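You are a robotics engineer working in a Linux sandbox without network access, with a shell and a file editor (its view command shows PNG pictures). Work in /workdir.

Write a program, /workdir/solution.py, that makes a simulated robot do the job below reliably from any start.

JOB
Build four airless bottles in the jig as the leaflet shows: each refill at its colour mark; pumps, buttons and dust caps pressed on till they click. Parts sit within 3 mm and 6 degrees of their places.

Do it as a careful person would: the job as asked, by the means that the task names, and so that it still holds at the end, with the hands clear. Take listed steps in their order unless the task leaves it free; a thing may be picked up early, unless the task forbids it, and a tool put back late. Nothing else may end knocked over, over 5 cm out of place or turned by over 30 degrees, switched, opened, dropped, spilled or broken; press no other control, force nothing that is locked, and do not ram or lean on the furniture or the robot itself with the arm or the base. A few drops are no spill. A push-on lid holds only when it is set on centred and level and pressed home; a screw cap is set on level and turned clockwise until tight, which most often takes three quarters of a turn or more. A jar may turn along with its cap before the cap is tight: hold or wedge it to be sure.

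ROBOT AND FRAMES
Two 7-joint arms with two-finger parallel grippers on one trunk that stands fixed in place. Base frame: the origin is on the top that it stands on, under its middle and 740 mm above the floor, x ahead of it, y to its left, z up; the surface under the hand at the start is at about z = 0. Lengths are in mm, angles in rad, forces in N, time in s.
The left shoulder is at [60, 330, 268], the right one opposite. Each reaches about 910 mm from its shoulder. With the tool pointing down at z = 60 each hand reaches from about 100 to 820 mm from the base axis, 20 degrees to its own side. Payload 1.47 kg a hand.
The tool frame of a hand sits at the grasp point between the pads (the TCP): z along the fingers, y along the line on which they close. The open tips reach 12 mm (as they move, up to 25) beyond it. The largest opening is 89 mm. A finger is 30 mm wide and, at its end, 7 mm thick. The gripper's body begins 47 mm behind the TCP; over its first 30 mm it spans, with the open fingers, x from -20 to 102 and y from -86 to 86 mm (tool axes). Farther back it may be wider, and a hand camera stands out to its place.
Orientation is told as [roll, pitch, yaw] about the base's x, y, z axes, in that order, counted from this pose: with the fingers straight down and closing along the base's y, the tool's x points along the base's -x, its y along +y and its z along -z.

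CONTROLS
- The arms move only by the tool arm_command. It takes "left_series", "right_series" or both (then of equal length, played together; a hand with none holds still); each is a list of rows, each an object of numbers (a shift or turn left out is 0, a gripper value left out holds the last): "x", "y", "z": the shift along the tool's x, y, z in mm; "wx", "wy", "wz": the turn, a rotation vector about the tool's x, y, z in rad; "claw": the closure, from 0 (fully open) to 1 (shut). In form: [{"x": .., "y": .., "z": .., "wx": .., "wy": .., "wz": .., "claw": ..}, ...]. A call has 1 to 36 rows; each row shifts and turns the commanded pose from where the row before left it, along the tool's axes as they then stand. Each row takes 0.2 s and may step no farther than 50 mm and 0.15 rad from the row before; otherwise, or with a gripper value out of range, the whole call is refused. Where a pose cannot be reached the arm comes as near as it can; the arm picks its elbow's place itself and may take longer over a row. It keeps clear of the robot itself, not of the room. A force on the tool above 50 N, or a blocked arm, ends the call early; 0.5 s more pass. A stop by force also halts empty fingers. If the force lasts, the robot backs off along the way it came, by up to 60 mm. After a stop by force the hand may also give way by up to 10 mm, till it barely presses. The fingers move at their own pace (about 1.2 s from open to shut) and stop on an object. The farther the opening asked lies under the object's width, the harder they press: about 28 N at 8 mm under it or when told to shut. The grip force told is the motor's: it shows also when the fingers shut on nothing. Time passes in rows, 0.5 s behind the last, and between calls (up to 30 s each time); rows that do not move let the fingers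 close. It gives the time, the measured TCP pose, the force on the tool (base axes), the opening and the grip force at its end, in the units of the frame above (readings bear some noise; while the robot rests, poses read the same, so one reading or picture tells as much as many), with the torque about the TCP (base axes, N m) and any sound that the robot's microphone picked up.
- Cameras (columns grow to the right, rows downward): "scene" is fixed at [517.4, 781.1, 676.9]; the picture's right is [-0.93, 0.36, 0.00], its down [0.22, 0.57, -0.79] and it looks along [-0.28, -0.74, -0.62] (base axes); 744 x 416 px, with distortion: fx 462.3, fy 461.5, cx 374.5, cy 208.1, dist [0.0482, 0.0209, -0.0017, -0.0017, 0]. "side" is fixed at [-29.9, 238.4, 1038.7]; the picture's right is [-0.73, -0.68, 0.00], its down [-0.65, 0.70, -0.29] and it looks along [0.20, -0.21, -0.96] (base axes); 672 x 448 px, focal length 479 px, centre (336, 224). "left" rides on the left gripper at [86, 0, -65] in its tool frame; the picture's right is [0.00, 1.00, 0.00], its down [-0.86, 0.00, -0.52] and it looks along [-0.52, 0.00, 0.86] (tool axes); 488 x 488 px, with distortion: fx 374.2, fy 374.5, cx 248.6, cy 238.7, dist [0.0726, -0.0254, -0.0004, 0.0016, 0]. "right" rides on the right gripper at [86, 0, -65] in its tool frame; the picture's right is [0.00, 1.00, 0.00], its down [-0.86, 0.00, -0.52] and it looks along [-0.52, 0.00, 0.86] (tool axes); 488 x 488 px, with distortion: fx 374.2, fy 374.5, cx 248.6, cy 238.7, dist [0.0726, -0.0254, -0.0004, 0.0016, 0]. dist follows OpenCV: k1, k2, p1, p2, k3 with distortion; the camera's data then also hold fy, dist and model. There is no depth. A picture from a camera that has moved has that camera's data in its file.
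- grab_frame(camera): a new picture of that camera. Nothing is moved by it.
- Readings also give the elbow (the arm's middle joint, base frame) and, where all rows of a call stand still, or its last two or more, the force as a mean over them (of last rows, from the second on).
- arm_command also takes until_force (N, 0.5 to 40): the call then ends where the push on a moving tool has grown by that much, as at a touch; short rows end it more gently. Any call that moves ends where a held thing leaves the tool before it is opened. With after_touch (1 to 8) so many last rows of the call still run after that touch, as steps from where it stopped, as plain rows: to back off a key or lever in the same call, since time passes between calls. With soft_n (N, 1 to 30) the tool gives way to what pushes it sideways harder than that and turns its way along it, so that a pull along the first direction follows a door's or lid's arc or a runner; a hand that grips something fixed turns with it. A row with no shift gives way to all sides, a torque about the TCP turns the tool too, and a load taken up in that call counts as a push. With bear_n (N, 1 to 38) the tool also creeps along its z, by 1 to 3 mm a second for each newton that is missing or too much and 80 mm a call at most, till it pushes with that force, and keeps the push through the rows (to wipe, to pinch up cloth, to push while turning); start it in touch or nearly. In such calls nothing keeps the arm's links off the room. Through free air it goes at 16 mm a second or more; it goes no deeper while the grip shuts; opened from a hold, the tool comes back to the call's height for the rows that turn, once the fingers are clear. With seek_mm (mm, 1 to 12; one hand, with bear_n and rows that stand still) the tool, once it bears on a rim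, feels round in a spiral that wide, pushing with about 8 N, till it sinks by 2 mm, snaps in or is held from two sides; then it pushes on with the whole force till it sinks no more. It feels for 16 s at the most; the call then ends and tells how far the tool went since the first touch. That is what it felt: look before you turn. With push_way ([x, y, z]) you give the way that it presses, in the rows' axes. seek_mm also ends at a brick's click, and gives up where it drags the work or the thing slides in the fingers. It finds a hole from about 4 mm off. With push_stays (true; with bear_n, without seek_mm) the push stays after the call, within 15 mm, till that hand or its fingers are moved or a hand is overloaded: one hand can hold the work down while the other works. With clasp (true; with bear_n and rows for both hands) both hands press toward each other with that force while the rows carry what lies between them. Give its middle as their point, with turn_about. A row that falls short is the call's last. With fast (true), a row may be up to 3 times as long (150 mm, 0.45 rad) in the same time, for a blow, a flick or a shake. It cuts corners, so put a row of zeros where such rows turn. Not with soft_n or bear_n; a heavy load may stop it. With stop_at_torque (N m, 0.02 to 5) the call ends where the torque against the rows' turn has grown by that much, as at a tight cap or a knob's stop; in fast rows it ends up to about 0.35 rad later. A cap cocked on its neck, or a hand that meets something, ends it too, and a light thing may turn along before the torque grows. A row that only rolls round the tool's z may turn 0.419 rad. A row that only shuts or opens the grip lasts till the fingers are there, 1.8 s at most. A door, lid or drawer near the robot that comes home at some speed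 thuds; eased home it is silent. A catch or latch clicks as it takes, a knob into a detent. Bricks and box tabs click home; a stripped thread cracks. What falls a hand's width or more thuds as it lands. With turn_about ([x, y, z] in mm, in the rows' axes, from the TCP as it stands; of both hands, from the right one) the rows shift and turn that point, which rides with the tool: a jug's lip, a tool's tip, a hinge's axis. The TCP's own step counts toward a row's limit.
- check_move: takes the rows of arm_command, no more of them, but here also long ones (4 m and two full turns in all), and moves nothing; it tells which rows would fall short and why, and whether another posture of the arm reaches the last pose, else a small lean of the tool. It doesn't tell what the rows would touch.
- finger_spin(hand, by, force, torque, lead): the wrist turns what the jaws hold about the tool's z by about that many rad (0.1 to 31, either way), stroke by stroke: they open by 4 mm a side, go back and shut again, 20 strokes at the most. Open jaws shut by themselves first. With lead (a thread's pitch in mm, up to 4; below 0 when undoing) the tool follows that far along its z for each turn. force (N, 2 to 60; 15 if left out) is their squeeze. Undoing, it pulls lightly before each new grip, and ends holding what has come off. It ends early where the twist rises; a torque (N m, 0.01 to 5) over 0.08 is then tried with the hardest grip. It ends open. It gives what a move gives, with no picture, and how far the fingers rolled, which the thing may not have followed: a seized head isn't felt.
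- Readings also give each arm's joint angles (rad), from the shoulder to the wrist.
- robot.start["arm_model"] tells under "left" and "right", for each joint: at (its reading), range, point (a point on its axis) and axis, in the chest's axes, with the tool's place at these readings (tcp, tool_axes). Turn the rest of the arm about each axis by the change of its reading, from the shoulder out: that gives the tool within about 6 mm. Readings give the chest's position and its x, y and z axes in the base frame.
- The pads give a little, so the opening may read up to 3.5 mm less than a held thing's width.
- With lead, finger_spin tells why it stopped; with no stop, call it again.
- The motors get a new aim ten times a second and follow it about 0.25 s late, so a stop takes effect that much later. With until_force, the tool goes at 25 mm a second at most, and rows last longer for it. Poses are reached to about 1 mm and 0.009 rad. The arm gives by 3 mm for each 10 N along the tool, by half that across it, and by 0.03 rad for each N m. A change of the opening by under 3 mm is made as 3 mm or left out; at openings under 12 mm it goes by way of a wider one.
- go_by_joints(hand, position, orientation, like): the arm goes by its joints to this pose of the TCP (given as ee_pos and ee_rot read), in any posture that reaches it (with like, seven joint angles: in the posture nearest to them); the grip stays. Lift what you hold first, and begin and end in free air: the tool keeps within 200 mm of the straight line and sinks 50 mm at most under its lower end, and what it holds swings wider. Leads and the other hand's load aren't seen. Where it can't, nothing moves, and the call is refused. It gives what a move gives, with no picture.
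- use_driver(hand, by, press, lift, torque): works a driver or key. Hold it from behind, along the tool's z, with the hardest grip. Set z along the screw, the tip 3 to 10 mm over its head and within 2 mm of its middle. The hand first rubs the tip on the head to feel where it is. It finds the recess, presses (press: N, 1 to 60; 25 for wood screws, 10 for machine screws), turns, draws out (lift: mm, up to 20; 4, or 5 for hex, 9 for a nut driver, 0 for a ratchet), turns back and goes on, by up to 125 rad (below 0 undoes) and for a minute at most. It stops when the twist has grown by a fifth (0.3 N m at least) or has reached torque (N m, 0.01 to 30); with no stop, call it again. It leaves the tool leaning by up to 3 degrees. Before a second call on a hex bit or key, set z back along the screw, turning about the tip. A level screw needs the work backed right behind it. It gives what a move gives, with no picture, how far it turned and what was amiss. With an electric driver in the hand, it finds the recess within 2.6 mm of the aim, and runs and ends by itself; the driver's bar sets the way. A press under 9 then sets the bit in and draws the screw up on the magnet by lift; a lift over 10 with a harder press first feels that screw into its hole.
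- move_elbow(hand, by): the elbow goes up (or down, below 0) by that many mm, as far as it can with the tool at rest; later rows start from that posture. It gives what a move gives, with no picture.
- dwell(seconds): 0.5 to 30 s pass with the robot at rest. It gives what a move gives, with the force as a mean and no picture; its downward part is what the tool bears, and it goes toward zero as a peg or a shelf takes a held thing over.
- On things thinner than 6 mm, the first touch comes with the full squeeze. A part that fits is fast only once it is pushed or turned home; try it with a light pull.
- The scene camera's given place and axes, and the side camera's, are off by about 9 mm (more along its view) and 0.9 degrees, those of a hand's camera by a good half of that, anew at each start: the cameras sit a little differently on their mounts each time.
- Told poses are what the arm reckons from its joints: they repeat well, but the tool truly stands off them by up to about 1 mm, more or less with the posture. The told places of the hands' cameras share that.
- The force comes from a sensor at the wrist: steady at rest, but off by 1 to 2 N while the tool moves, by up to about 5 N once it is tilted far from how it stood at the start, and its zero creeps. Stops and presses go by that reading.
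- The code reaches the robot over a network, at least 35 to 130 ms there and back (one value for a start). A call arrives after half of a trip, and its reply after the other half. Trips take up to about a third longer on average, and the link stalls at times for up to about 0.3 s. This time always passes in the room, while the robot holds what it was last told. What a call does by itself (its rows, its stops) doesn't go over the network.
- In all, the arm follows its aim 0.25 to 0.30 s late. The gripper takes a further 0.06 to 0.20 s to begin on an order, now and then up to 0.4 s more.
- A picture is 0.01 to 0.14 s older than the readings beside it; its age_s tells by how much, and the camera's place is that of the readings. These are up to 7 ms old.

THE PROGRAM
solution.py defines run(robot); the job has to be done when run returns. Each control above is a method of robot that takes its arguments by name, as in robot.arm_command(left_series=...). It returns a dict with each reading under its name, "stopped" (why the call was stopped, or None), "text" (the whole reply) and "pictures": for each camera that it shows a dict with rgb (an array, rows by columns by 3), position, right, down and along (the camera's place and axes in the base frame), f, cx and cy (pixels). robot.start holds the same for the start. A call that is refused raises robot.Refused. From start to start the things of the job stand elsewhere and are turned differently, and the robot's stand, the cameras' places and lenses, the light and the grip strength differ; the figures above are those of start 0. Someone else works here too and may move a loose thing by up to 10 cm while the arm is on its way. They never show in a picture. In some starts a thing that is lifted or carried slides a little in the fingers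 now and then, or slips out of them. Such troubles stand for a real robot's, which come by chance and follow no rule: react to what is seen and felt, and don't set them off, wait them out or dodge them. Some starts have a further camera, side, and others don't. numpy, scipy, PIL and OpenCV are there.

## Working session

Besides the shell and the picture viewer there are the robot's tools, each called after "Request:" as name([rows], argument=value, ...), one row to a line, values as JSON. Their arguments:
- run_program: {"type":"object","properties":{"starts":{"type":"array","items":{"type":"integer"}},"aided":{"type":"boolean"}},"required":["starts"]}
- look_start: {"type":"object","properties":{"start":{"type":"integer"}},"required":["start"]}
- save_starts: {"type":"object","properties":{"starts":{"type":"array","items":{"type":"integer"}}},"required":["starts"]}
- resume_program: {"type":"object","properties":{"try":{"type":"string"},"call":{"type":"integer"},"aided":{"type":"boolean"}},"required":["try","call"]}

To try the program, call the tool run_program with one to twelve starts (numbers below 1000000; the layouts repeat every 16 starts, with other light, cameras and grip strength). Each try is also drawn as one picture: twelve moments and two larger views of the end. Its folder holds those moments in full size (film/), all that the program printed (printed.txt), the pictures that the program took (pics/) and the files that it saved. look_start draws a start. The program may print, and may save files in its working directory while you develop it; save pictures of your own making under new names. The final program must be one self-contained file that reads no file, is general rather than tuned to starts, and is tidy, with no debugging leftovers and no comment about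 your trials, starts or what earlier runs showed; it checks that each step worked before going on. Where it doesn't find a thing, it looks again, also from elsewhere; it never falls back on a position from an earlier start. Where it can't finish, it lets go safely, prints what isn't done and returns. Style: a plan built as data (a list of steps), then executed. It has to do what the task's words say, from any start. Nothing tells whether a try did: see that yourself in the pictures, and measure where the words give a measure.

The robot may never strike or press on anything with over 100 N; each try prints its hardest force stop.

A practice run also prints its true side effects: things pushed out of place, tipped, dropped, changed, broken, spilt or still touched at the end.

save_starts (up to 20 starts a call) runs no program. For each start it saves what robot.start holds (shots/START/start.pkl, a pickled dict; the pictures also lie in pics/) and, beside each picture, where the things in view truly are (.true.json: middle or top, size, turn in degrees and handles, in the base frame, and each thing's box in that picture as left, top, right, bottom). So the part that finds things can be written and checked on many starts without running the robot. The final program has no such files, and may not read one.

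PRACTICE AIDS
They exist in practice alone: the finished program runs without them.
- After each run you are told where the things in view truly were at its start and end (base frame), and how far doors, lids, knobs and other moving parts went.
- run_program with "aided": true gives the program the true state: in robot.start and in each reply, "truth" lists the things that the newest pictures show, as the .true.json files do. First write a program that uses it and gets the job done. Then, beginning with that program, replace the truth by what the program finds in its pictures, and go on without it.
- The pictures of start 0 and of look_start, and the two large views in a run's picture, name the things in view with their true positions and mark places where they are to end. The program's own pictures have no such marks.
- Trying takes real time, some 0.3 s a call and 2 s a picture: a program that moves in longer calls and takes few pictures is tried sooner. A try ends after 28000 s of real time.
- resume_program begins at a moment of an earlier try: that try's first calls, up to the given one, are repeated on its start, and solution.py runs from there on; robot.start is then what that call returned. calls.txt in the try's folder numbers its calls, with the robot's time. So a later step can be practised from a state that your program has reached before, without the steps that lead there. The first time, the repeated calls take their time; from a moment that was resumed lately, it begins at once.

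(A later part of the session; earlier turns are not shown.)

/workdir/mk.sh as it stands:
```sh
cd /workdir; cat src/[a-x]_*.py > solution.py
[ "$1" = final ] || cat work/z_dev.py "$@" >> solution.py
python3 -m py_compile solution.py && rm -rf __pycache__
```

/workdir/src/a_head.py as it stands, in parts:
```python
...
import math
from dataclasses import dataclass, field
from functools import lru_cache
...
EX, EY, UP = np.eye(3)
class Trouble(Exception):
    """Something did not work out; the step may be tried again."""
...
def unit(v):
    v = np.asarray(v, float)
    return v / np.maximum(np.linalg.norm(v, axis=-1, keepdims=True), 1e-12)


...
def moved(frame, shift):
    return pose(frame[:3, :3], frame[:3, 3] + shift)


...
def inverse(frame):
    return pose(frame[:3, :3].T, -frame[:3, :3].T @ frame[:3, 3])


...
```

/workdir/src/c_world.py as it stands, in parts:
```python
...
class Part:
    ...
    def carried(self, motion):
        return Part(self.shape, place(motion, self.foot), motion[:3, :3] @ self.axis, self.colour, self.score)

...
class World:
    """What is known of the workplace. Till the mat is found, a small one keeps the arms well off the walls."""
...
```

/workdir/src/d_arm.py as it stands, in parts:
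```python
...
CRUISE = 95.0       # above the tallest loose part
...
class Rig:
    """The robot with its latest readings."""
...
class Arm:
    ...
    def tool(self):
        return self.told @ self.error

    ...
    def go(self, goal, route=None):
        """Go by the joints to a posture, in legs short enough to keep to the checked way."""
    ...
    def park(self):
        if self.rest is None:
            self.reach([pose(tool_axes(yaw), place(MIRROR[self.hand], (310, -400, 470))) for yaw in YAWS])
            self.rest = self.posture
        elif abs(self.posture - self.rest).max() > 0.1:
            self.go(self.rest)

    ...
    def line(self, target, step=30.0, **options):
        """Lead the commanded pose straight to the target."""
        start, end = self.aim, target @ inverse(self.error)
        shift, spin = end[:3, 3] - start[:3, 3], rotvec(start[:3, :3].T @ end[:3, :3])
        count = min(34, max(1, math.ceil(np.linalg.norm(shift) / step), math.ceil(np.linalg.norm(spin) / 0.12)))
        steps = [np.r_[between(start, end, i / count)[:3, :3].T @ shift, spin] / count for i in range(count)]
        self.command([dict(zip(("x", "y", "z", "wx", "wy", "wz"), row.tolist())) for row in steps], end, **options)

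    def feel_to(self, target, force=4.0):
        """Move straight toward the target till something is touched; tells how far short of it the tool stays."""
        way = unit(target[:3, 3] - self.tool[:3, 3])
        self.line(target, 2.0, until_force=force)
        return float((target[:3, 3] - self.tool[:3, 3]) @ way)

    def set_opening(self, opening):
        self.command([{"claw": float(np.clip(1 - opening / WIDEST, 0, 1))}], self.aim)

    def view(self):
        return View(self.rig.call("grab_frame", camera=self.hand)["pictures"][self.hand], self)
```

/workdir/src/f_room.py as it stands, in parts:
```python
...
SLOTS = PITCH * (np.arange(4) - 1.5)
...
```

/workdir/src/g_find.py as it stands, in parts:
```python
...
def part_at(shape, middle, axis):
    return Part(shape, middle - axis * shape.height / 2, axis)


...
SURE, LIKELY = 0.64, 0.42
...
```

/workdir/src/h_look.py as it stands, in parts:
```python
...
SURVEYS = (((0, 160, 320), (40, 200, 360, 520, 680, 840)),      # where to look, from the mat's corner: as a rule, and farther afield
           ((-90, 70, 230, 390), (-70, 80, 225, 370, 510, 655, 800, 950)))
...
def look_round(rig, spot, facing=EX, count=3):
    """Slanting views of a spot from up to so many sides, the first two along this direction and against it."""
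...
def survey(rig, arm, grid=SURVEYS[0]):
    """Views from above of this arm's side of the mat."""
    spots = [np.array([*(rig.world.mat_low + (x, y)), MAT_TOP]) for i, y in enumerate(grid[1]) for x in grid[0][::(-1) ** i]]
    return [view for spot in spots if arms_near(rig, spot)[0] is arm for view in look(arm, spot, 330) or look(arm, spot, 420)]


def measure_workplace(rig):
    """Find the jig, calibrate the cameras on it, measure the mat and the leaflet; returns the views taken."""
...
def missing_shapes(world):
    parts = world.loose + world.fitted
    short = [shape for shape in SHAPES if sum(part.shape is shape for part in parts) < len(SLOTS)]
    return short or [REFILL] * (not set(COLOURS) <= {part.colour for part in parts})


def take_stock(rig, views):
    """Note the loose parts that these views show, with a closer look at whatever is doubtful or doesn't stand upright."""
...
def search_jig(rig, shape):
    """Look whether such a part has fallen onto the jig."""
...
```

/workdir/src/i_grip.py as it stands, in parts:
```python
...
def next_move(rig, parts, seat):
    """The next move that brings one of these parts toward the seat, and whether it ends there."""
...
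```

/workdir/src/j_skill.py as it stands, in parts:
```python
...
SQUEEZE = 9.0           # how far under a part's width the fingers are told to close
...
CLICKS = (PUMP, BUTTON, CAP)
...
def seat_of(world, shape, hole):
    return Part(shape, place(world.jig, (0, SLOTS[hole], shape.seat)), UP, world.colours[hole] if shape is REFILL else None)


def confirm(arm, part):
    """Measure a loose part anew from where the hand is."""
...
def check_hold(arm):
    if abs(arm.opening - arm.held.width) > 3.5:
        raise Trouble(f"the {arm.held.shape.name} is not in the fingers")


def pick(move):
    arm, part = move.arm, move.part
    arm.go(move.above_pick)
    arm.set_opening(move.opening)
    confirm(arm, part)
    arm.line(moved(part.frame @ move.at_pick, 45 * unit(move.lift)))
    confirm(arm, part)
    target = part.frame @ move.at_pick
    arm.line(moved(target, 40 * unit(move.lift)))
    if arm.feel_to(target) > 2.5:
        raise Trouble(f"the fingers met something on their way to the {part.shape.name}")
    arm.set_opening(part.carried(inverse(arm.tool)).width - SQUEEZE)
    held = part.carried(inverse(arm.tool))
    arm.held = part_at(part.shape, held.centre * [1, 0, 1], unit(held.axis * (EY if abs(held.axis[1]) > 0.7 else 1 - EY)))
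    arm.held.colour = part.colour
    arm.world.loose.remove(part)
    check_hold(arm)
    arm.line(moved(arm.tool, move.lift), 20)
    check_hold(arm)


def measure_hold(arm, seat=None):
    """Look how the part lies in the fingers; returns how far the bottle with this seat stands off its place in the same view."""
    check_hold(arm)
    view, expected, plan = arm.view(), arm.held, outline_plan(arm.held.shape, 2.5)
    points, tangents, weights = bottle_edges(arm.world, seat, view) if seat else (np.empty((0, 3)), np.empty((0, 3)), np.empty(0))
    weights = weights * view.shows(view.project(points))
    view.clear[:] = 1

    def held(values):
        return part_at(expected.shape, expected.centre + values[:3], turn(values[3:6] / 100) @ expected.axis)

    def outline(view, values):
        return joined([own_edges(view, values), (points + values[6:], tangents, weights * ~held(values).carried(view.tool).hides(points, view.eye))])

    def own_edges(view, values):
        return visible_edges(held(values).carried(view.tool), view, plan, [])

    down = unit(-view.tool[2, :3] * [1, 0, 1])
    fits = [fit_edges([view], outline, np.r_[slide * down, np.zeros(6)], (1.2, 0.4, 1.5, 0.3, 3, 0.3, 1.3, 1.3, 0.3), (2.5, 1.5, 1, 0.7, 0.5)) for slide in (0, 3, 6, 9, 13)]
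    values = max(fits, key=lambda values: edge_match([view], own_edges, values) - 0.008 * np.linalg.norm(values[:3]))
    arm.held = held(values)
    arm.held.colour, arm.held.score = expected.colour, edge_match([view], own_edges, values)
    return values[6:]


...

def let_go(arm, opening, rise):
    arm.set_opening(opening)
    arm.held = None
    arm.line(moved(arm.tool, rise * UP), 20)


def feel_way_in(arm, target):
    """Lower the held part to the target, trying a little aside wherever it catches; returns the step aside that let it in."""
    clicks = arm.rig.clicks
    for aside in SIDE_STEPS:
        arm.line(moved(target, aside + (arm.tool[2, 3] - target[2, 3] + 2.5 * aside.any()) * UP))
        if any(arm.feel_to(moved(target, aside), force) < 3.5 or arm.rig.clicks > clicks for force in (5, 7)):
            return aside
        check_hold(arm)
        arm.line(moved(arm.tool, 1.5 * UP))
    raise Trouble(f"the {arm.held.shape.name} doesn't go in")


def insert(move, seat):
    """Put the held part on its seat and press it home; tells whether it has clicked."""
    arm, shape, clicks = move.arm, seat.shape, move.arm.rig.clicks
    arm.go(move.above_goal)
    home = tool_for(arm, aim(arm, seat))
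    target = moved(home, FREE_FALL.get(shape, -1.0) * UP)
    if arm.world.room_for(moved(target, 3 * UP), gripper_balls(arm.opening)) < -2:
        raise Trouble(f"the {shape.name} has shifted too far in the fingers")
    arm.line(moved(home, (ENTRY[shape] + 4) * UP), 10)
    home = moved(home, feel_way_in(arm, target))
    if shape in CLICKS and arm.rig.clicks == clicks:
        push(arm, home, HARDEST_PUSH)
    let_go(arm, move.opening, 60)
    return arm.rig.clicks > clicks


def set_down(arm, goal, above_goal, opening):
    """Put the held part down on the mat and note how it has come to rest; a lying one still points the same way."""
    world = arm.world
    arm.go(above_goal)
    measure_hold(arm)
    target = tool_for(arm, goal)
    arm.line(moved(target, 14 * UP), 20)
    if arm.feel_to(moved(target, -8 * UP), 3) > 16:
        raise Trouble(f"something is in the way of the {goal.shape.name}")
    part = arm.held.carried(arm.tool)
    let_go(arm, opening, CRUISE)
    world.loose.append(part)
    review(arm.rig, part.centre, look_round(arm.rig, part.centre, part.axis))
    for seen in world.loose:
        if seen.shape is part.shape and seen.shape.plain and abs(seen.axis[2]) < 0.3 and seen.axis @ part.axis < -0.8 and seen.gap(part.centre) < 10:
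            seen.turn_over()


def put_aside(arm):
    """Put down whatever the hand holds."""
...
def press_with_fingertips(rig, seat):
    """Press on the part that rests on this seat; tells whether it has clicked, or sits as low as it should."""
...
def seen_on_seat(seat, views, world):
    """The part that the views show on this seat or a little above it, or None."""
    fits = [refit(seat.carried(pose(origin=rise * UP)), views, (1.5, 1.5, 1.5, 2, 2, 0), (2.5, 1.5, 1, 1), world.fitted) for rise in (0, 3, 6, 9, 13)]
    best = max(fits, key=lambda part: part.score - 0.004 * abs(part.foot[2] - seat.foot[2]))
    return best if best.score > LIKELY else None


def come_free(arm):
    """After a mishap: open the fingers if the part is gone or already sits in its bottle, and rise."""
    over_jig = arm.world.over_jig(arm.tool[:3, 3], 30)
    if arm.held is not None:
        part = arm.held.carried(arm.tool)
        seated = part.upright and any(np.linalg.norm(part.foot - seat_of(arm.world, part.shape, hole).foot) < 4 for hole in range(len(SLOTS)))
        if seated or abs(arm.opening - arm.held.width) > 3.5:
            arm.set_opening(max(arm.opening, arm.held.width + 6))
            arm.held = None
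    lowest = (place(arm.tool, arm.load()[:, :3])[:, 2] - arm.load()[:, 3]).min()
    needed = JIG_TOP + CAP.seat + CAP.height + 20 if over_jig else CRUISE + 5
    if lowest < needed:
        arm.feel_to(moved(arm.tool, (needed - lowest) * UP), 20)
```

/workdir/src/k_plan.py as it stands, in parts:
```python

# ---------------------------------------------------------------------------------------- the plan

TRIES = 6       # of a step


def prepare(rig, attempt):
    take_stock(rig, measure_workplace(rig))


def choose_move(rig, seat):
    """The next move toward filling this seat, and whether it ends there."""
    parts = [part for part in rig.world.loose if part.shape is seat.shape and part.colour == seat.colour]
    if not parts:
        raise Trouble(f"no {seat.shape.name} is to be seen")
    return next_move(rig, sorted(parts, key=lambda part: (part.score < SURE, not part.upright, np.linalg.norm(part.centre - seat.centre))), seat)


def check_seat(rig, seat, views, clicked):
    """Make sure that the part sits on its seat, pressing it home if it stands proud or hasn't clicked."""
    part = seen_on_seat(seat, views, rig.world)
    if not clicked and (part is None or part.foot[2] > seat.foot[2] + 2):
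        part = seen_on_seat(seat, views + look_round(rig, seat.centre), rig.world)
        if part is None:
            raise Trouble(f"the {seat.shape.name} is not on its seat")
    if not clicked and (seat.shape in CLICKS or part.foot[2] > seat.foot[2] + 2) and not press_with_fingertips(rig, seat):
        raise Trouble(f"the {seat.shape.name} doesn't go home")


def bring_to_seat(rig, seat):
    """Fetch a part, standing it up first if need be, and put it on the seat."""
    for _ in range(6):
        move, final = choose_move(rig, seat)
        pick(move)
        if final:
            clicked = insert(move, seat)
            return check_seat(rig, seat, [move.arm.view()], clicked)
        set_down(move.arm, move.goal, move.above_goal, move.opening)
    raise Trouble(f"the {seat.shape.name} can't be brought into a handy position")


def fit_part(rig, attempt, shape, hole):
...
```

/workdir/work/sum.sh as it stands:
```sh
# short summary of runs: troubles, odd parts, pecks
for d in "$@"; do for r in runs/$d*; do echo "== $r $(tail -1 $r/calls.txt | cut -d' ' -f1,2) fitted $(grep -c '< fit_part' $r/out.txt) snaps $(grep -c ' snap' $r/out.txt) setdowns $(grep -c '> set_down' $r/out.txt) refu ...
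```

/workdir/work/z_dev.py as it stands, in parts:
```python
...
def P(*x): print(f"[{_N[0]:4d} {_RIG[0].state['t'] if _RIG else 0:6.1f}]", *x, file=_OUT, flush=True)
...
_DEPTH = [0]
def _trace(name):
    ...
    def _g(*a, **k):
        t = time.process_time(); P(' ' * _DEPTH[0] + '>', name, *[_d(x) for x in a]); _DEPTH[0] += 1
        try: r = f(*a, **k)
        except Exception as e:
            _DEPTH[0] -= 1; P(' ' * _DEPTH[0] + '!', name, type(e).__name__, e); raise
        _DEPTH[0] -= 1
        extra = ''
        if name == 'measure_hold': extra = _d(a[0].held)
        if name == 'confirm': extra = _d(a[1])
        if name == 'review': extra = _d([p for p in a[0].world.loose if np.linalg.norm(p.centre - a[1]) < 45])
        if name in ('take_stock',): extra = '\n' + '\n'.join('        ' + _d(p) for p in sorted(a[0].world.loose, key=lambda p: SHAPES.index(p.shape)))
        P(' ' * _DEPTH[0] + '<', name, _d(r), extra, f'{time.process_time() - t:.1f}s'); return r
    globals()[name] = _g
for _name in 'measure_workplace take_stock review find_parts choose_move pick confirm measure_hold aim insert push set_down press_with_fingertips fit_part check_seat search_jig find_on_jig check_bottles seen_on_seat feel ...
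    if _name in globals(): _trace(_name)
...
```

View /workdir/work/m.png

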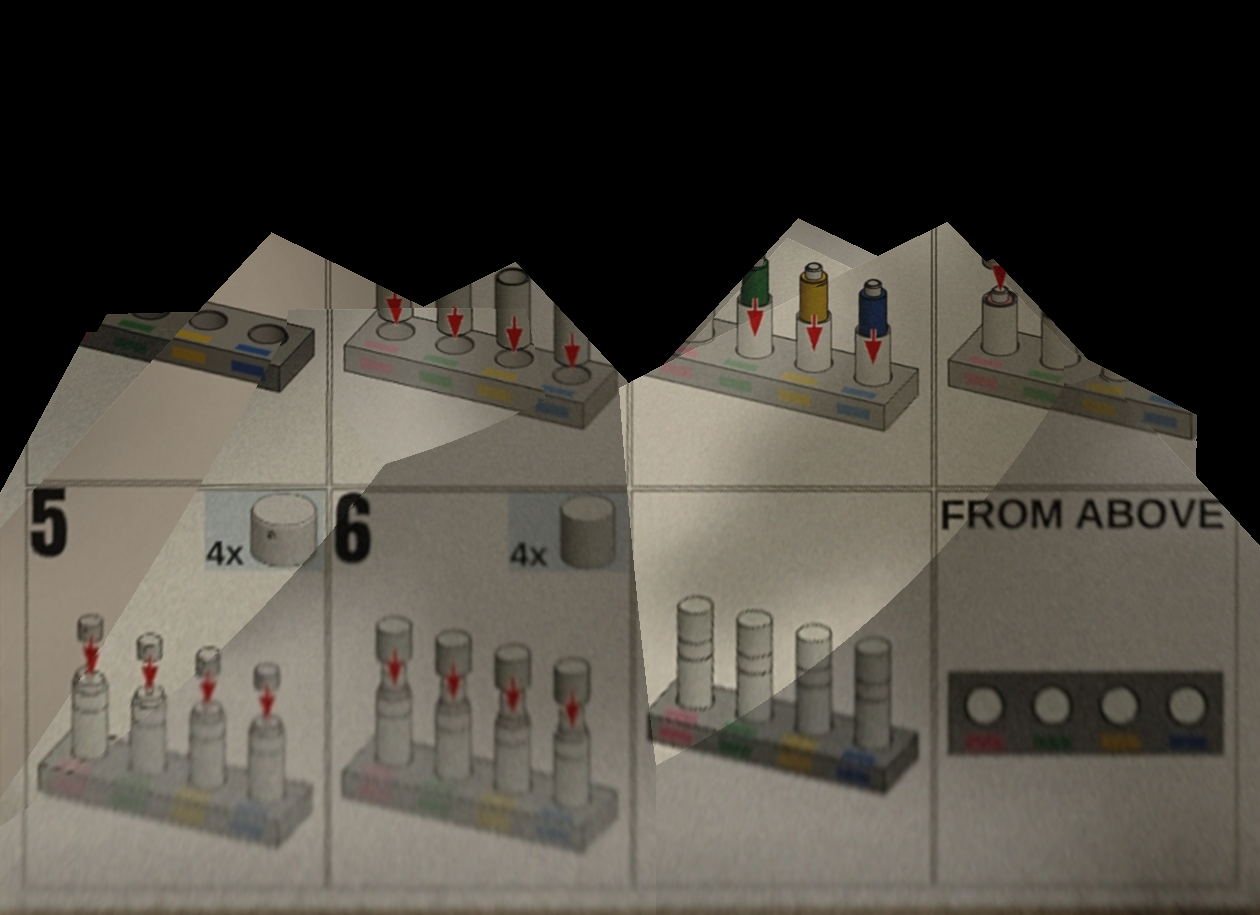

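View /workdir/start0/pics/000_scene.png

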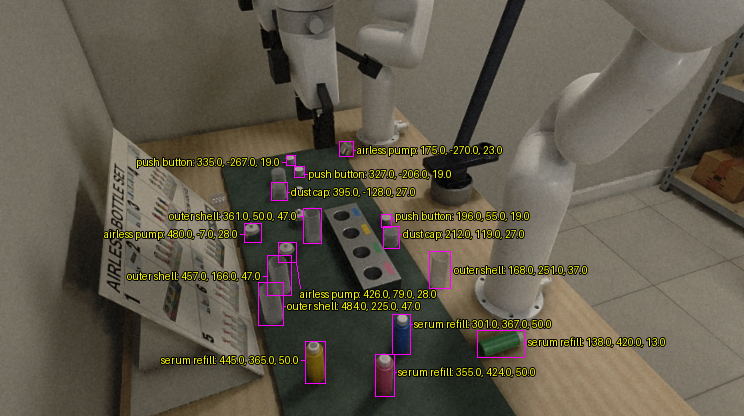

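```bash
cd /workdir && cat runs/026_start30/printed.txt | tail -30; ls start0 start0/pics; cat src/g_find.py
```

```text
fit the refill of bottle 1: injected drop high
start0:
pics

start0/pics:
000_left.json
000_left.png
000_right.json
000_right.png
000_scene.json
000_scene.png
000_side.json
000_side.png


# --------------------------------------------------------------------------------- finding the parts

CELL = 2.0
PALE_ON_MAT, PALE_ON_TABLE = np.array([1.5, -4, -2]), np.array([0, 5.5, -5.5])     # how a white or clear part changes the tones


def outline_plan(shape, spacing):
    """Rows of radius, height, angle and weight for points on the shape's rims; the angle is infinite on its two flanks."""
    rows, rims = [], [(*ring, 1) for ring in shape.rings]
    for i, (radius, low, high) in enumerate(shape.bands):
        count, weight = max(1, round((high - low) / spacing)), 0.3 if i in shape.faint else 1
        rows += [(radius, low + (k + 0.5) * (high - low) / count, side, weight) for k in range(count) for side in (-np.inf, np.inf)]
        rims += [(radius, low, weight), (radius, high, 1)]
    for radius, height, weight in rims:
        rows += [(radius, height, a, weight) for a in np.linspace(0, 2 * np.pi, round(6 * radius / spacing), endpoint=False)]
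    return np.array(rows).T


def part_edges(shape, foot, axis, eye, plan):
    """Points, tangents and weights of the edges that such a part shows; foot and axis may be arrays."""
    foot, axis = foot[..., None, :], axis[..., None, :]
    radius, height, angles, plainness = plan[:, :, None]
    toward = eye - foot - dot(eye - foot, axis) * axis
    distance, flank = np.sqrt(dot(toward, toward)), np.isinf(angles)
    angles = np.where(flank, np.sign(angles) * np.arccos(np.minimum(radius / distance, 1)), angles)
    outward = np.cos(angles) * toward / distance + np.sin(angles) * np.cross(axis, toward / distance)
    points, tangents = foot + height * axis + radius * outward, np.where(flank, axis, np.cross(axis, outward))
    seen_length = np.linalg.norm(np.cross(tangents, unit(eye - points)), axis=-1)
    weights = np.where(hidden(shape, foot, axis, points, eye), 0.1 * shape.clear, 1.0) * seen_length
    return points, tangents, weights * (plainness * ~(flank & (distance < radius)))[..., 0]


def resting_height(shape, middles, axes, world):
    """How high the middles of such parts lie when they rest on the mat or the table."""
    u = unit(np.cross(axes, [0.6, 0.8, 0.01]))
    angles = np.linspace(0, 2 * np.pi, 16, endpoint=False)[:, None, None, None]
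    ring = np.cos(angles) * u + np.sin(angles) * np.cross(axes, u)
    radius, _, high = shape.bands[0]
    hull = np.concatenate([share * radius * ring + (height - shape.height / 2) * axes for share, height in (
        (1, 0), (1, high), (1, high / 2), (0.5, 0), (0.5, shape.height))])
    return (world.floor(middles + hull) - hull[..., 2]).max(0)


def grounds(world, eye, points):
    """Whether the mat, and whether the table, lies behind these points as seen from the eye."""
    top, foot = (eye + (points - eye) * (eye[2] - height) / np.maximum(eye[2] - points[..., 2:], 1) for height in (MAT_TOP, 0))
    return np.array([world.inside_mat(top) > 3, (np.maximum(world.inside_mat(top), world.inside_mat(foot)) < -4) & (world.wall_gap(foot) > 12)])


class Sighting:
    """What stands out from the bare mat and table in a view, drawn on the table's plane."""

    def __init__(self, view, world):
        in_sight = view.on_level(list(itertools.product(*np.linspace((0, 0), view.size, 3).T)), 0)[:, :2]
        cells = floor_cells(world, in_sight.min(0), in_sight.max(0))
        unhidden, pixels = view.clear.copy(), view.project(cells)
        for box in world.boxes():
            view.paint_box(unhidden, *box, margin=3)
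        tones = view.sample(view.tones, pixels)
        shown = (view.sample(unhidden, pixels) > 0) & view.shows(pixels) & (unit(view.eye - cells)[..., 2] > 0.5)
        window, coloured = np.ones((round(64 / CELL) | 1,) * 2), np.any([is_coloured(tones, colour) for colour in COLOURS], 0)
        self.view, self.corner, self.whole = view, cells[0, 0], np.zeros((*shown.shape, 2), np.float32)
        for region, paleness in zip(shown & grounds(world, view.eye, cells), (tones @ PALE_ON_MAT, tones @ PALE_ON_TABLE)):
            bare = region & ~ndimage.binary_dilation(coloured, iterations=3)
            plain = cv2.erode(np.where(bare, cv2.GaussianBlur(paleness, (0, 0), 0.7), 1e3), window)
            plain = cv2.dilate(np.where(cv2.blur(1.0 * bare, window.shape) > 0.33, plain, -1e3), window)
            region &= (plain > -1e3) | coloured
            self.whole[region] = np.stack([np.clip((paleness - plain - 0.4) / 0.3, coloured, 1), region], -1)[region]
        self.unexplained = self.whole.copy()

    def cell_of(self, points):
        eye = self.view.eye
        return ((eye + (points - eye) * eye[2] / np.maximum(eye[2] - points[..., 2:], 1) - self.corner) / CELL)[..., 1::-1]

    def at(self, drawing, points):
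        """Whether something shows at these points, and whether that can be told."""
        return np.moveaxis(self.view.sample(drawing, self.cell_of(points)), -1, 0)

    def strike_out(self, part):
        rims = np.concatenate([circle(part.at(h), part.axis, r + 3, 16)[0] for r, low, high in part.shape.bands for h in (low - 2, high + 2)])
        cv2.fillConvexPoly(self.unexplained, cv2.convexHull(np.round(self.cell_of(rims)).astype(np.int32)), 0)


def floor_cells(world, low=(-np.inf, -np.inf), high=(np.inf, np.inf)):
    low, high = np.clip([low, high], np.maximum(world.mat_low - 190, (-20, -np.inf)), world.mat_high + 190)
    x, y = np.meshgrid(*(np.arange(a, b + CELL, CELL) for a, b in zip(low, high)), indexing="ij")
    return np.stack([x, y, 0 * x], -1)


def lumps(sightings, cells, world):
    """Patches of cells over which the views agree that something is there."""
    filled = 0
    for height in (10, 21):
        points = cells + (world.floor(cells) + height)[..., None] * UP
        marked, known = sum((sighting.at(sighting.unexplained, points) for sighting in sightings), np.zeros((2, *cells.shape[:2])))
        filled = np.maximum(filled, marked / (known + 0.45))
    labels, count = ndimage.label(ndimage.binary_opening(ndimage.binary_closing(filled > 0.56, np.ones((3, 3))), np.ones((4, 4))))
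    return [cells[labels == i] for i in range(1, count + 1) if (labels == i).sum() * CELL ** 2 > 110]


def part_at(shape, middle, axis):
    return Part(shape, middle - axis * shape.height / 2, axis)


def standing_axes(shape, spot, world):
    return [UP] if shape.plain or shape is REFILL else [UP, -UP]


def lying_axes(shape, spot, world):
    """Directions in which such a part could lie, or lean on the mat's edge; for a plain cylinder, one of each two opposite ones."""
    count = 48 if shape.height > 50 else 20
    level = [turn(yaw * UP) @ EX for yaw in np.linspace(0, 2 * np.pi, count, endpoint=False)]
    axes = level[:count // 2] if shape.plain else level
    if abs(world.inside_mat(spot)) < shape.height / 2 + 22:
        beyond = np.r_[world.mat_low - spot[:2], spot[:2] - world.mat_high]
        for outward in np.array([-EX, -EY, EX, EY])[abs(beyond) < shape.height / 2 + 22]:
            axes = axes + [math.cos(tilt) * UP + math.sin(tilt) * outward for tilt in (0.36, 0.5, 0.66, 0.85, -0.5, -0.9)]
            sloped = [unit(way - UP * (way @ outward) * MAT_TOP / (0.7 * shape.height)) for way in level if abs(way @ outward) > 0.4]
            axes = axes + ([way for way in sloped if way[2] > 0] if shape.plain else sloped)
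    return axes


def leaning_axes(shape, spot, world):
    """Directions spread evenly all round, for a part that leans on something."""
    count = 300 if shape.height > 50 else 120
    heights, yaws = 1 - 2 * (np.arange(count) + 0.5) / count, 2.39996 * np.arange(count)
    axes = np.column_stack([np.sqrt(1 - heights ** 2) * np.cos(yaws), np.sqrt(1 - heights ** 2) * np.sin(yaws), heights])
    return axes[:count // 2] if shape.plain else axes


# The ways to rest that are searched, in turn: the axes, the spacing of the spots, and how many spots.
USUAL_RESTS = ((standing_axes, 2, 1500), (lying_axes, 3, 130))
ALL_RESTS = (*USUAL_RESTS, (leaning_axes, 4, 70))


def search(shape, spots, axes, views, world, spacing):
    """The poses, among all these spots and axes, whose edges agree best with the views; spacing is that of the spots."""
    middles = np.repeat(spots[None] * [1, 1, 0], len(axes), 0)
    middles[..., 2] = resting_height(shape, middles, axes[:, None], world)
    anchor, plan = middles.mean((0, 1)), outline_plan(shape, 7)
    agreement, total = 0, 0
    for view in views:
        points, tangents, weights = part_edges(shape, anchor - axes * shape.height / 2, axes, view.eye, plan)
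        pixels, normals = normals_of(view, points, tangents)
        weights = weights * view.shows(pixels)
        shifts = view.project(middles) - view.project(anchor)
        blur = max(0.9, 0.3 * spacing * view.focal[0] / np.linalg.norm(view.eye - anchor))
        field = view.sample(cv2.GaussianBlur(view.edge_field, (0, 0), blur) * (blur / 0.9) ** 0.5, pixels[:, None] + shifts[:, :, None])
        doubled = np.stack([normals[..., 0] ** 2 - normals[..., 1] ** 2, 2 * normals[..., 0] * normals[..., 1]], -1)
        agreement, total = agreement + np.einsum("asmk,amk->as", field, doubled * weights[..., None]), total + weights.sum(1)[:, None]
    scores, found = agreement / (total + 5), []
    for _ in range(2):
        a, s = np.unravel_index(scores.argmax(), scores.shape)
        found.append((scores[a, s], part_at(shape, middles[a, s], axes[a])))
        scores[(axes @ axes[a] > 0.93)[:, None] & (np.linalg.norm(middles - middles[a, s], axis=-1) < 6)] = -1
    return found


def visible_edges(part, view, plan, screens):
    points, tangents, weights = part_edges(part.shape, part.foot, part.axis, view.eye, plan)
    for screen in screens:
        weights = weights * np.where(screen.hides(points, view.eye), 0.3 * screen.shape.clear, 1)
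    return points, tangents, weights


def screens_of(part, views, others):
    """Those of the other parts that may stand between this one and a camera."""
    lines = np.concatenate([np.linspace(part.centre, part.centre + 200 * unit(view.eye - part.centre), 14) for view in views])
    return [other for other in others if other is not part and other.gap(lines).min() < part.shape.height / 2 + 10]


def refit(part, views, spread, reaches, others=(), axes=np.eye(3)):
    """The part as it fits the views best; spread bounds its shifts along and (in 0.01 rad) its turns about the axes."""
    plan, screens = outline_plan(part.shape, 3.5), screens_of(part, views, others)

    def changed(values):
        return part_at(part.shape, part.centre + axes @ values[:3], turn(axes @ values[3:] / 100) @ part.axis)

    def outline(view, values):
        return visible_edges(changed(values), view, plan, screens)

    values = fit_edges(views, outline, np.zeros(6), spread, reaches)
    out = changed(values)
    out.colour, out.score = part.colour, edge_match(views, outline, values)
    return out


def refit_at_rest(part, views, world, others=()):
    """The part as it fits the views best within a few mm of where it is taken to rest."""
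    steps = np.arange(-4.5, 4.6, 0.75)
    axes = np.array([turn(yaw * UP) @ part.axis for yaw in ((0,) if abs(part.axis[2]) > 0.995 else (0, -0.045, 0.045, -0.09, 0.09))])
    _, near = search(part.shape, part.centre + [(x, y, 0) for x in steps for y in steps], axes, views, world, 0.75)[0]
    near.colour = part.colour
    spread = (5, 5, 0, 0, 0, 0) if abs(part.axis[2]) > 0.995 else (5, 5, 0.1, 0, 0, 15) if abs(part.axis[2]) < 0.04 else (5, 5, 0.7, 6, 6, 10)
    return max((refit(start, views, spread, (2.5, 1.5, 1), others) for start in (near, part)), key=lambda fit: fit.score)


def flank_tones(part, view, low, high):
    """The tones on the side of the part that faces the camera, between two heights."""
    toward = view.eye - part.foot
    toward = unit(toward - (toward @ part.axis) * part.axis)
    radius = next(r for r, _, top in part.shape.bands if top > low)
    points = np.array([part.at(h) + radius * turn(a * part.axis) @ toward for h in np.linspace(low, high, 6) for a in (-0.5, 0, 0.5)])
    pixels = view.project(points)
    return view.sample(view.tones, pixels)[view.shows(pixels) & ~part.hides(points, view.eye)]


def appraise(part, sightings):
    """Lower a part's score as far as its surface is not what the views show, and note a refill's colour."""
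    shape = part.shape
    low, high = {PUMP: (20, 25), REFILL: (8, 62)}.get(shape, (4, shape.height - 4))
    tones = np.concatenate([flank_tones(part, sighting.view, low, high) for sighting in sightings])
    shares = {colour: is_coloured(tones, colour).sum() / (len(tones) + 1) for colour in COLOURS}
    colour = max(shares, key=shares.get)
    inner = np.concatenate([circle(part.at(h), part.axis, 7, 5)[0] for h in np.linspace(low, high, 6)])
    marked, known = np.sum([sighting.at(sighting.whole, inner) for sighting in sightings], (0, 2))
    part.score *= np.interp((marked + 3) / (known + 4), (0.25, 0.8), (0.3, 1))
    part.score *= np.interp(shares[colour], (0.2, 0.6), (0.3, 1)) if shape is REFILL else np.interp(shares[colour], (0.3, 0.8), (1, 0.3))
    part.colour = colour if shape is REFILL else None
    return part


def thinness_of_ends(part, view, world, others):
    """For each end of a clear part, how far the view suggests that it is open: through an open end one looks through one wall less."""
    inner = np.concatenate([circle(part.at(h), part.axis, r, r + 2)[0] for h in np.linspace(0, part.shape.height, 9) for r in (3, 7, 10)])
    way, pixels = inner - view.eye, view.project(inner)
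    off = np.array([np.linalg.norm(view.eye - end + way * ((end - view.eye) @ part.axis / (way @ part.axis + 1e-9))[:, None], axis=1)
                    for end in (part.foot, part.at(part.shape.height))])
    through, past = off < part.shape.radius - 4.5, off > part.shape.radius + 1.5
    through &= abs(unit(way) @ part.axis) > 0.35
    sight_lines = np.linspace(inner, view.on_level(pixels, 5), 4)
    shown = view.shows(pixels) & np.all([box_gap(sight_lines, *box) > 3 for box in world.boxes()], (0, 1))
    shown &= ~np.any([other.hides(sight_lines[-1], view.eye) for other in others if other is not part], 0)
    out = np.zeros(2)
    for ground, pale in zip(shown & grounds(world, view.eye, inner), (PALE_ON_MAT, PALE_ON_TABLE)):
        paleness = view.sample(view.tones, pixels) @ pale
        lower, upper, flank = (np.median(paleness[ground & group]) if (ground & group).sum() > 5 else np.nan
                               for group in (through[0] & past[1], through[1] & past[0], past.all(0)))
        halfway = flank - 0.17 if np.isnan(lower + upper) else (lower + upper) / 2
        out += np.nan_to_num(np.clip(halfway - np.array([lower, upper]), -0.3, 0.3))
    return out


def socket_in_ends(part, view):
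    """For each end of a button, how far the view suggests that it has the dark socket."""
    out = np.zeros(2)
    for i, (end, outward) in enumerate(((part.foot, -part.axis), (part.at(part.shape.height), part.axis))):
        middle, ring = (view.project(circle(end, outward, radius, 12)[0]) for radius in (1.5, 7.5))
        if unit(view.eye - end) @ outward > 0.35 and view.shows(ring).all():
            darkness = np.median(view.sample(view.tones, ring)[:, 0]) - view.sample(view.tones, middle)[:, 0].mean()
            out[i] = np.clip(3 * (darkness - 0.08), -0.3, 0.3)
    return out


def right_way_round(part, views, world, others):
    """A plain cylinder with its lower end told from its upper one. In doubt it stands upright, or has toppled away from the mat."""
    if not part.shape.plain:
        return part
    lower, upper = sum((thinness_of_ends(part, view, world, others) if part.shape.clear else socket_in_ends(part, view)
                        for view in views_of_spot(views, part.centre, 5)), np.zeros(2))
    outward = (world.inside_mat(part.centre - part.axis) - world.inside_mat(part.centre + part.axis)) / 2 * (world.inside_mat(part.centre) < 0)
    part.evidence = (lower, upper)
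    if (upper - lower if part.shape is SHELL else lower - upper) + 0.3 * part.axis[2] + 0.25 * outward < 0:
        part.turn_over()
    return part


def views_of_spot(views, spot, count):
    seeing = [view for view in views if view.shows(view.project(spot + np.array([0 * UP, 15 * UP, 30 * UP]))).sum() > 1]
    return sorted(seeing, key=lambda view: np.linalg.norm(view.eye - spot))[:count]


def explain(lump, sightings, world, others, shapes, rests):
    """The part that accounts best for a lump, or None. What was noted there before is tried first."""
    middle = lump.mean(0)
    views = views_of_spot([sighting.view for sighting in sightings], middle + world.floor(middle) * UP, 5)
    sightings = [sighting for sighting in sightings if sighting.view in views]
    noted = [part for part in world.loose if part not in others and np.linalg.norm(lump - part.centre * [1, 1, 0], axis=1).min() < 6]
    found = [appraise(refit_at_rest(part, views, world, others), sightings) for part in noted if views]
    steps = np.array([(x, y, 0) for x in (-4, 0, 4) for y in (-4, 0, 4)])
    for axes_of, spacing, count in rests:
        if not views or any(part.score > SURE for part in found):
            break
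        spots = spacing * np.unique(np.round((lump[:, None] + steps).reshape(-1, 3) / spacing), axis=0)
        spots = spots[np.argsort(np.linalg.norm(spots - middle, axis=1))[:count]]
        guesses = [guess for shape in shapes for guess in search(shape, spots, np.array(axes_of(shape, middle, world)), views, world, spacing)]
        guesses.sort(key=lambda guess: -guess[0])
        found += [appraise(refit_at_rest(part, views, world, others), sightings) for score, part in guesses[:5] if score > 0.6 * guesses[0][0] > 0]
    return max(found, key=lambda part: part.score, default=None)


SURE, LIKELY = 0.64, 0.42


def find_parts(views, world, known, low=(-np.inf, -np.inf), high=(np.inf, np.inf), rests=USUAL_RESTS):
    """The parts that the views show in a region besides the known ones, and the lumps that nothing accounts for."""
    sightings = [Sighting(view, world) for view in views]
    found, fresh, rest = [], list(known), []
    for bar in (SURE, LIKELY, LIKELY, None):
        for part, sighting in itertools.product(fresh, sightings):
            sighting.strike_out(part)
        rest, fresh = lumps(sightings, floor_cells(world, low, high), world), []
        if bar is None:
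            break
        best = [part for lump in rest if (part := explain(lump, sightings, world, known + found, SHAPES, rests))]
        for part in sorted(best, key=lambda part: -part.score):
            if part.score > bar and stands_apart(part, known + found + fresh):
                fresh.append(part)
        found += fresh
    return [right_way_round(part, views, world, known + found) for part in found], rest


def stands_apart(part, others):
    return all(other.gap(part.balls()[:, :3]).min() > 0.6 * part.shape.radius for other in others)


def find_on_jig(views, world, shapes):
    """A part of one of these shapes that has come to rest on the jig's top or against its side, or None."""
    sightings, others = [Sighting(view, world) for view in views], world.loose + world.fitted
    tile = np.array([(x, y, 0) for x in range(-12, 13, 3) for y in range(-12, 13, 3)])
    middles = place(world.jig, [(x, y, 0) for x in range(-63, 50, 28) for y in range(-140, 141, 28)]) * [1, 1, 0]
    found = [explain(middle + tile, sightings, world, others, shapes, ALL_RESTS) for middle in middles]
    best = max((part for part in found if part and stands_apart(part, others)), key=lambda part: part.score, default=None)
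    return right_way_round(best, views, world, others) if best and best.score > (SURE + LIKELY) / 2 else None
```

```bash
cd /workdir && python3 - <<'E'
p='/workdir/src/j_skill.py'; s=open(p).read()
old=s[s.index("def pick(move):"):s.index("def measure_hold")]
new='''def grasp(move):
    """From above the part, measure it twice, feel the way down to it and close the fingers."""
    arm, part = move.arm, move.part
    confirm(arm, part)
    arm.line(moved(part.frame @ move.at_pick, 45 * unit(move.lift)))
    confirm(arm, part)
    target = part.frame @ move.at_pick
    arm.line(moved(target, 40 * unit(move.lift)))
    if arm.feel_to(target) > 2.5:
        raise Trouble(f"the fingers met something on their way to the {part.shape.name}")
    arm.set_opening(part.carried(inverse(arm.tool)).width - SQUEEZE)
    held = part.carried(inverse(arm.tool))
    arm.held = part_at(part.shape, held.centre * [1, 0, 1], unit(held.axis * (EY if abs(held.axis[1]) > 0.7 else 1 - EY)))
    arm.held.colour = part.colour
    check_hold(arm)


def pick(move):
    """Take the part and lift it; if it can't be taken, the hand goes back the way it came."""
    arm = move.arm
    arm.go(move.above_pick)
    arm.set_opening(move.opening)
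    above = arm.tool
    try:
        grasp(move)
    except Trouble:
        let_go(arm, move.opening, above[:3, 3] - arm.tool[:3, 3])
        raise
    arm.world.loose.remove(move.part)
    arm.line(moved(arm.tool, move.lift), 20)
    check_hold(arm)


'''
s=s.replace(old,new)
old=s[s.index("def let_go"):s.index("def feel_way_in")]
s=s.replace(old,'')
s=s.replace("def grasp(move):",'''def let_go(arm, opening, way):
    arm.set_opening(opening)
    arm.held = None
    arm.line(moved(arm.tool, way), 20)


def grasp(move):''')
s=s.replace("let_go(arm, move.opening, 60)","let_go(arm, move.opening, 60 * UP)").replace("let_go(arm, opening, CRUISE)","let_go(arm, opening, CRUISE * UP)")
s=s.replace("""    if lowest < needed:
        arm.feel_to(moved(arm.tool, (needed - lowest) * UP), 20)""","""    if lowest < needed:
        with suppress(NoWay):
            arm.feel_to(moved(arm.tool, (needed - lowest) * UP), 20)""")
open(p,'w').write(s)
p='/workdir/src/a_head.py'; s=open(p).read()
s=s.replace("from dataclasses import","from collections.abc import Callable\nfrom contextlib import suppress\nfrom dataclasses import"); open(p,'w').write(s)

open('/workdir/src/k_plan.py','w').write('''

# ---------------------------------------------------------------------------------------- the plan

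TRIES = 6       # of a step
MOVES = 12      # that are planned for a part in one try


def prepare(rig):
    take_stock(rig, measure_workplace(rig))


def choose_move(rig, seat):
    """The next move toward filling this seat, and whether it ends there."""
    parts = [part for part in rig.world.loose if part.shape is seat.shape and part.colour == seat.colour]
    if not parts:
        raise Trouble(f"no {seat.shape.name} is to be seen")
    return next_move(rig, sorted(parts, key=lambda part: (part.score < SURE, not part.upright, np.linalg.norm(part.centre - seat.centre))), seat)


def check_seat(rig, seat, views, clicked):
    """Make sure that the part sits on its seat, pressing it home if it stands proud or hasn't clicked."""
    if not clicked:
        part = seen_on_seat(seat, views, rig.world)
        if part is None or part.foot[2] > seat.foot[2] + 2:
            part = seen_on_seat(seat, views + look_round(rig, seat.centre), rig.world)
        if part is None:
            raise Trouble(f"the {seat.shape.name} is not on its seat")
        if (seat.shape in CLICKS or part.foot[2] > seat.foot[2] + 2) and not press_with_fingertips(rig, seat):
            raise Trouble(f"the {seat.shape.name} doesn't go home")
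    rig.world.fitted.append(seat)


def fit_part(rig, shape, hole):
    """Fetch a part, standing it up first if need be, and put it on its seat."""
    seat = seat_of(rig.world, shape, hole)
    for _ in range(MOVES):
        move, final = choose_move(rig, seat)
        try:
            pick(move)
        except NoWay:
            if move.arm.held is None:
                continue
            raise
        if final:
            clicked = insert(move, seat)
            return check_seat(rig, seat, [move.arm.view()], clicked)
        set_down(move.arm, move.goal, move.above_goal, move.opening)
    raise Trouble(f"the {shape.name} can't be brought into a handy position")


def fit_part_after_mishap(rig, shape, hole):
    """The part may be on its seat by now, or anywhere else: look for it first."""
    world, seat = rig.world, seat_of(rig.world, shape, hole)
    views = look_round(rig, seat.centre)
    if seen_on_seat(seat, views, world):
        return check_seat(rig, seat, views, False)
    take_stock(rig, [view for arm in rig.arms.values() for view in survey(rig, arm, SURVEYS[0])])
    if shape in missing_shapes(world):
        search_jig(rig, shape)
    if shape in missing_shapes(world):
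        take_stock(rig, [view for arm in rig.arms.values() for view in survey(rig, arm, SURVEYS[1])])
    return fit_part(rig, shape, hole)


def clear_hands(rig):
    for arm in rig.arms.values():
        come_free(arm)
        if arm.held is not None:
            put_aside(arm)
    for arm in rig.arms.values():
        arm.park()


@dataclass
class Step:
    title: str
    action: Callable
    retry: Callable         # takes the action's place after a mishap
    arguments: tuple = ()


def build_plan():
    return [Step("find the jig and the parts", prepare, prepare),
            *(Step(f"fit the {shape.name} of bottle {hole + 1}", fit_part, fit_part_after_mishap, (shape, hole))
              for shape in SHAPES for hole in range(len(SLOTS))),
            Step("bring the hands clear", clear_hands, clear_hands)]


def carry_out(rig, step):
    """Try the step till it works, and tell whether it did. A fit that breaks down on a poor view counts as a mishap too."""
    for attempt in range(TRIES):
        try:
            if attempt:
                clear_hands(rig)
            (step.retry if attempt else step.action)(rig, *step.arguments)
            return True
        except (Trouble, ValueError, IndexError, cv2.error) as mishap:
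            print(f"{step.title}: {mishap}")
    return False


def run(robot):
    rig, plan = Rig(robot, World()), build_plan()
    for done, step in enumerate(plan):
        if not carry_out(rig, step):
            clear = carry_out(rig, plan[-1])
            print("Not done: " + "; ".join(step.title for step in plan[done:len(plan) - clear]))
            return
''')
p='/workdir/work/z_dev.py'; s=open(p).read()
s=s.replace("fit_part check_seat","fit_part fit_part_after_mishap check_seat")
s=s.replace("_DEPTH[0] -= 1; P(' ' * _DEPTH[0] + '!', name, type(e).__name__, e); raise","_DEPTH[0] -= 1; P(' ' * _DEPTH[0] + '!', name, type(e).__name__, e, '' if isinstance(e, Trouble) else traceback.format_exc()); raise")
open(p,'w').write(s)
p='/workdir/work/sum.sh'; s=open(p).read()
s=s.replace("grep -c '< fit_part'","grep -c '< check_seat'").replace("+! fit_part|","+! fit_part |+! pick NoWay|".replace("|+","|^\\[[^]]*\\] +"))
open(p,'w').write(s)
E
cat work/sum.sh work/z_drop.py; bash mk.sh; bash work/par.sh work/t_plan.py 0 1 2 3 4 5 6 7 8 9 10 11 12 13 15
```

```text
# short summary of runs: troubles, odd parts, pecks
for d in "$@"; do for r in runs/$d*; do echo "== $r $(tail -1 $r/calls.txt | cut -d' ' -f1,2) fitted $(grep -c '< check_seat' $r/out.txt) snaps $(grep -c ' snap' $r/out.txt) setdowns $(grep -c '> set_down' $r/out.txt) refused $(grep -c REFUSED $r/out.txt)"; grep -E '^\[[^]]*\] +! fit_part |^\[[^]]*\] +! pick NoWay|< feel_way_in \[ ?-?([1-9]|0\.[0-9])|< feel_way_in \[[ -]*0\. +-?[0-9]\.[0-9]|< press|< find_on_jig|> put_aside|Error|DROP' $r/out.txt | grep -v 'injected' | sed 's/stopped in row [0-9]* ([a-z ]*)://; s/; the commanded.*//; s/  */ /g; s/! fit_part Trouble/!/' | cut -c1-130; done; done


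# ---- development only: let parts fall on purpose, to test the recovery
_R = np.random.default_rng(int(time.time() * 1000) % 2 ** 31); _DROPS = {'left': 7}
def _drop(arm, where):
    part = arm.held.carried(arm.tool); P('DROP', where, _d(part)); w = arm.held.width; _DROPS['left'] -= 1
    arm.set_opening(min(w + 14, 89)); arm.rig.call('dwell', seconds=1.0); arm.set_opening(w - 9)
    raise Trouble('injected drop ' + where)
_pick0, _aim0, _check0, _bring0 = pick, aim, check_seat, bring_to_seat
def pick(move):
    _pick0(move)
    if _DROPS['left'] and _R.uniform() < P_LIFT: _drop(move.arm, 'lift')
def aim(arm, seat):
    if _DROPS['left'] and _R.uniform() < P_HIGH: _drop(arm, 'high')
    r = _aim0(arm, seat)
    if _DROPS['left'] and _R.uniform() < P_HOVER: _drop(arm, 'hover')
    return r
P_LIFT, P_HIGH, P_HOVER = 0.10, 0.10, 0.08
0 l refill[138 419  13][-1.  0.  0.] lay p90 o18 5s
0 l refill[377 316  23][ 0.5 -0.9  0. ] up0 p54 o18 1s
0 r pump[ 174 -269   23][-0.4  0.   0.9] seat p23 o18 12s
0 r dust cap[ 528 -157   16][1. 0. 0.] up0 p60 o18 2s
4 l button[ 527 -125   11][ 1.  -0.2 -0. ] lay p90 o9 3s
4 l button[ 425 -115   21][ 0.5 -0.9  0. ] up27 p73 o18 1s
6 l refill[569 163  13][ 1. -0.  0.] lay p90 o9 3s
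6 l refill[425 132  23][-0.5 -0.9  0. ] up0 p54 o18 1s
8 r dust cap[106 -48  16][-1. -0. -0.] lay p90 o9 3s
8 l dust cap[ 311 -149   26][-0.5 -0.9  0. ] up0 p54 o18 1s
10 r button[ 176 -365   12][-0.5 -0.   0.9] up0 p60 o18 26s
12 l refill[170 339  39] seat p23 o18 24s
3 r dust cap[ 540 -195   16][ 1.  -0.1  0. ] up0 p60 o18 2s
5 l refill[555 358  13][ 1. -0.  0.] lay p90 o9 3s
5 l refill[424 109  23][ 0.5 -0.9  0. ] up0 p54 o18 1s
5 l dust cap[ 164 -127   16][-1.  0. -0.] up0 p54 o18 1s
5 r dust cap[ 538 -155   16][ 1.  -0.2 -0. ] up0 p60 o18 2s
7 r button[ 531 -309   11][1. 0. 0.] up27 p73 o18 1s
9 r shell[131 232  16][1.  0.2 0. ] up0 p60 o18 1s
11 r dust cap[ 533 -288   16][ 1. -0.  0.] up0 p60 o18 8s
11 r dust cap[ 161 -283   16][-1. -0. -0.] lay p90 o9 9s
11 l dust cap[ 344 -230   26][-1. -0.  0.] up0 p54 o18 1s
13 l refill[ 97 411  13][-1.  -0.1  0. ] lay p143 o9 32s
13 l refill[278 542  23][-1. -0.  0.] up0 p54 o18 1s
13 r dust cap[ 495 -230   16][ 1.  -0.1  0. ] up23 p69 o18 3s
```

```bash
cd /workdir && sed -i 's/_pick0, _aim0, _check0, _bring0 = pick, aim, check_seat, bring_to_seat/_pick0, _aim0 = pick, aim/' work/z_drop.py && bash mk.sh
```

```text
(no output)
```

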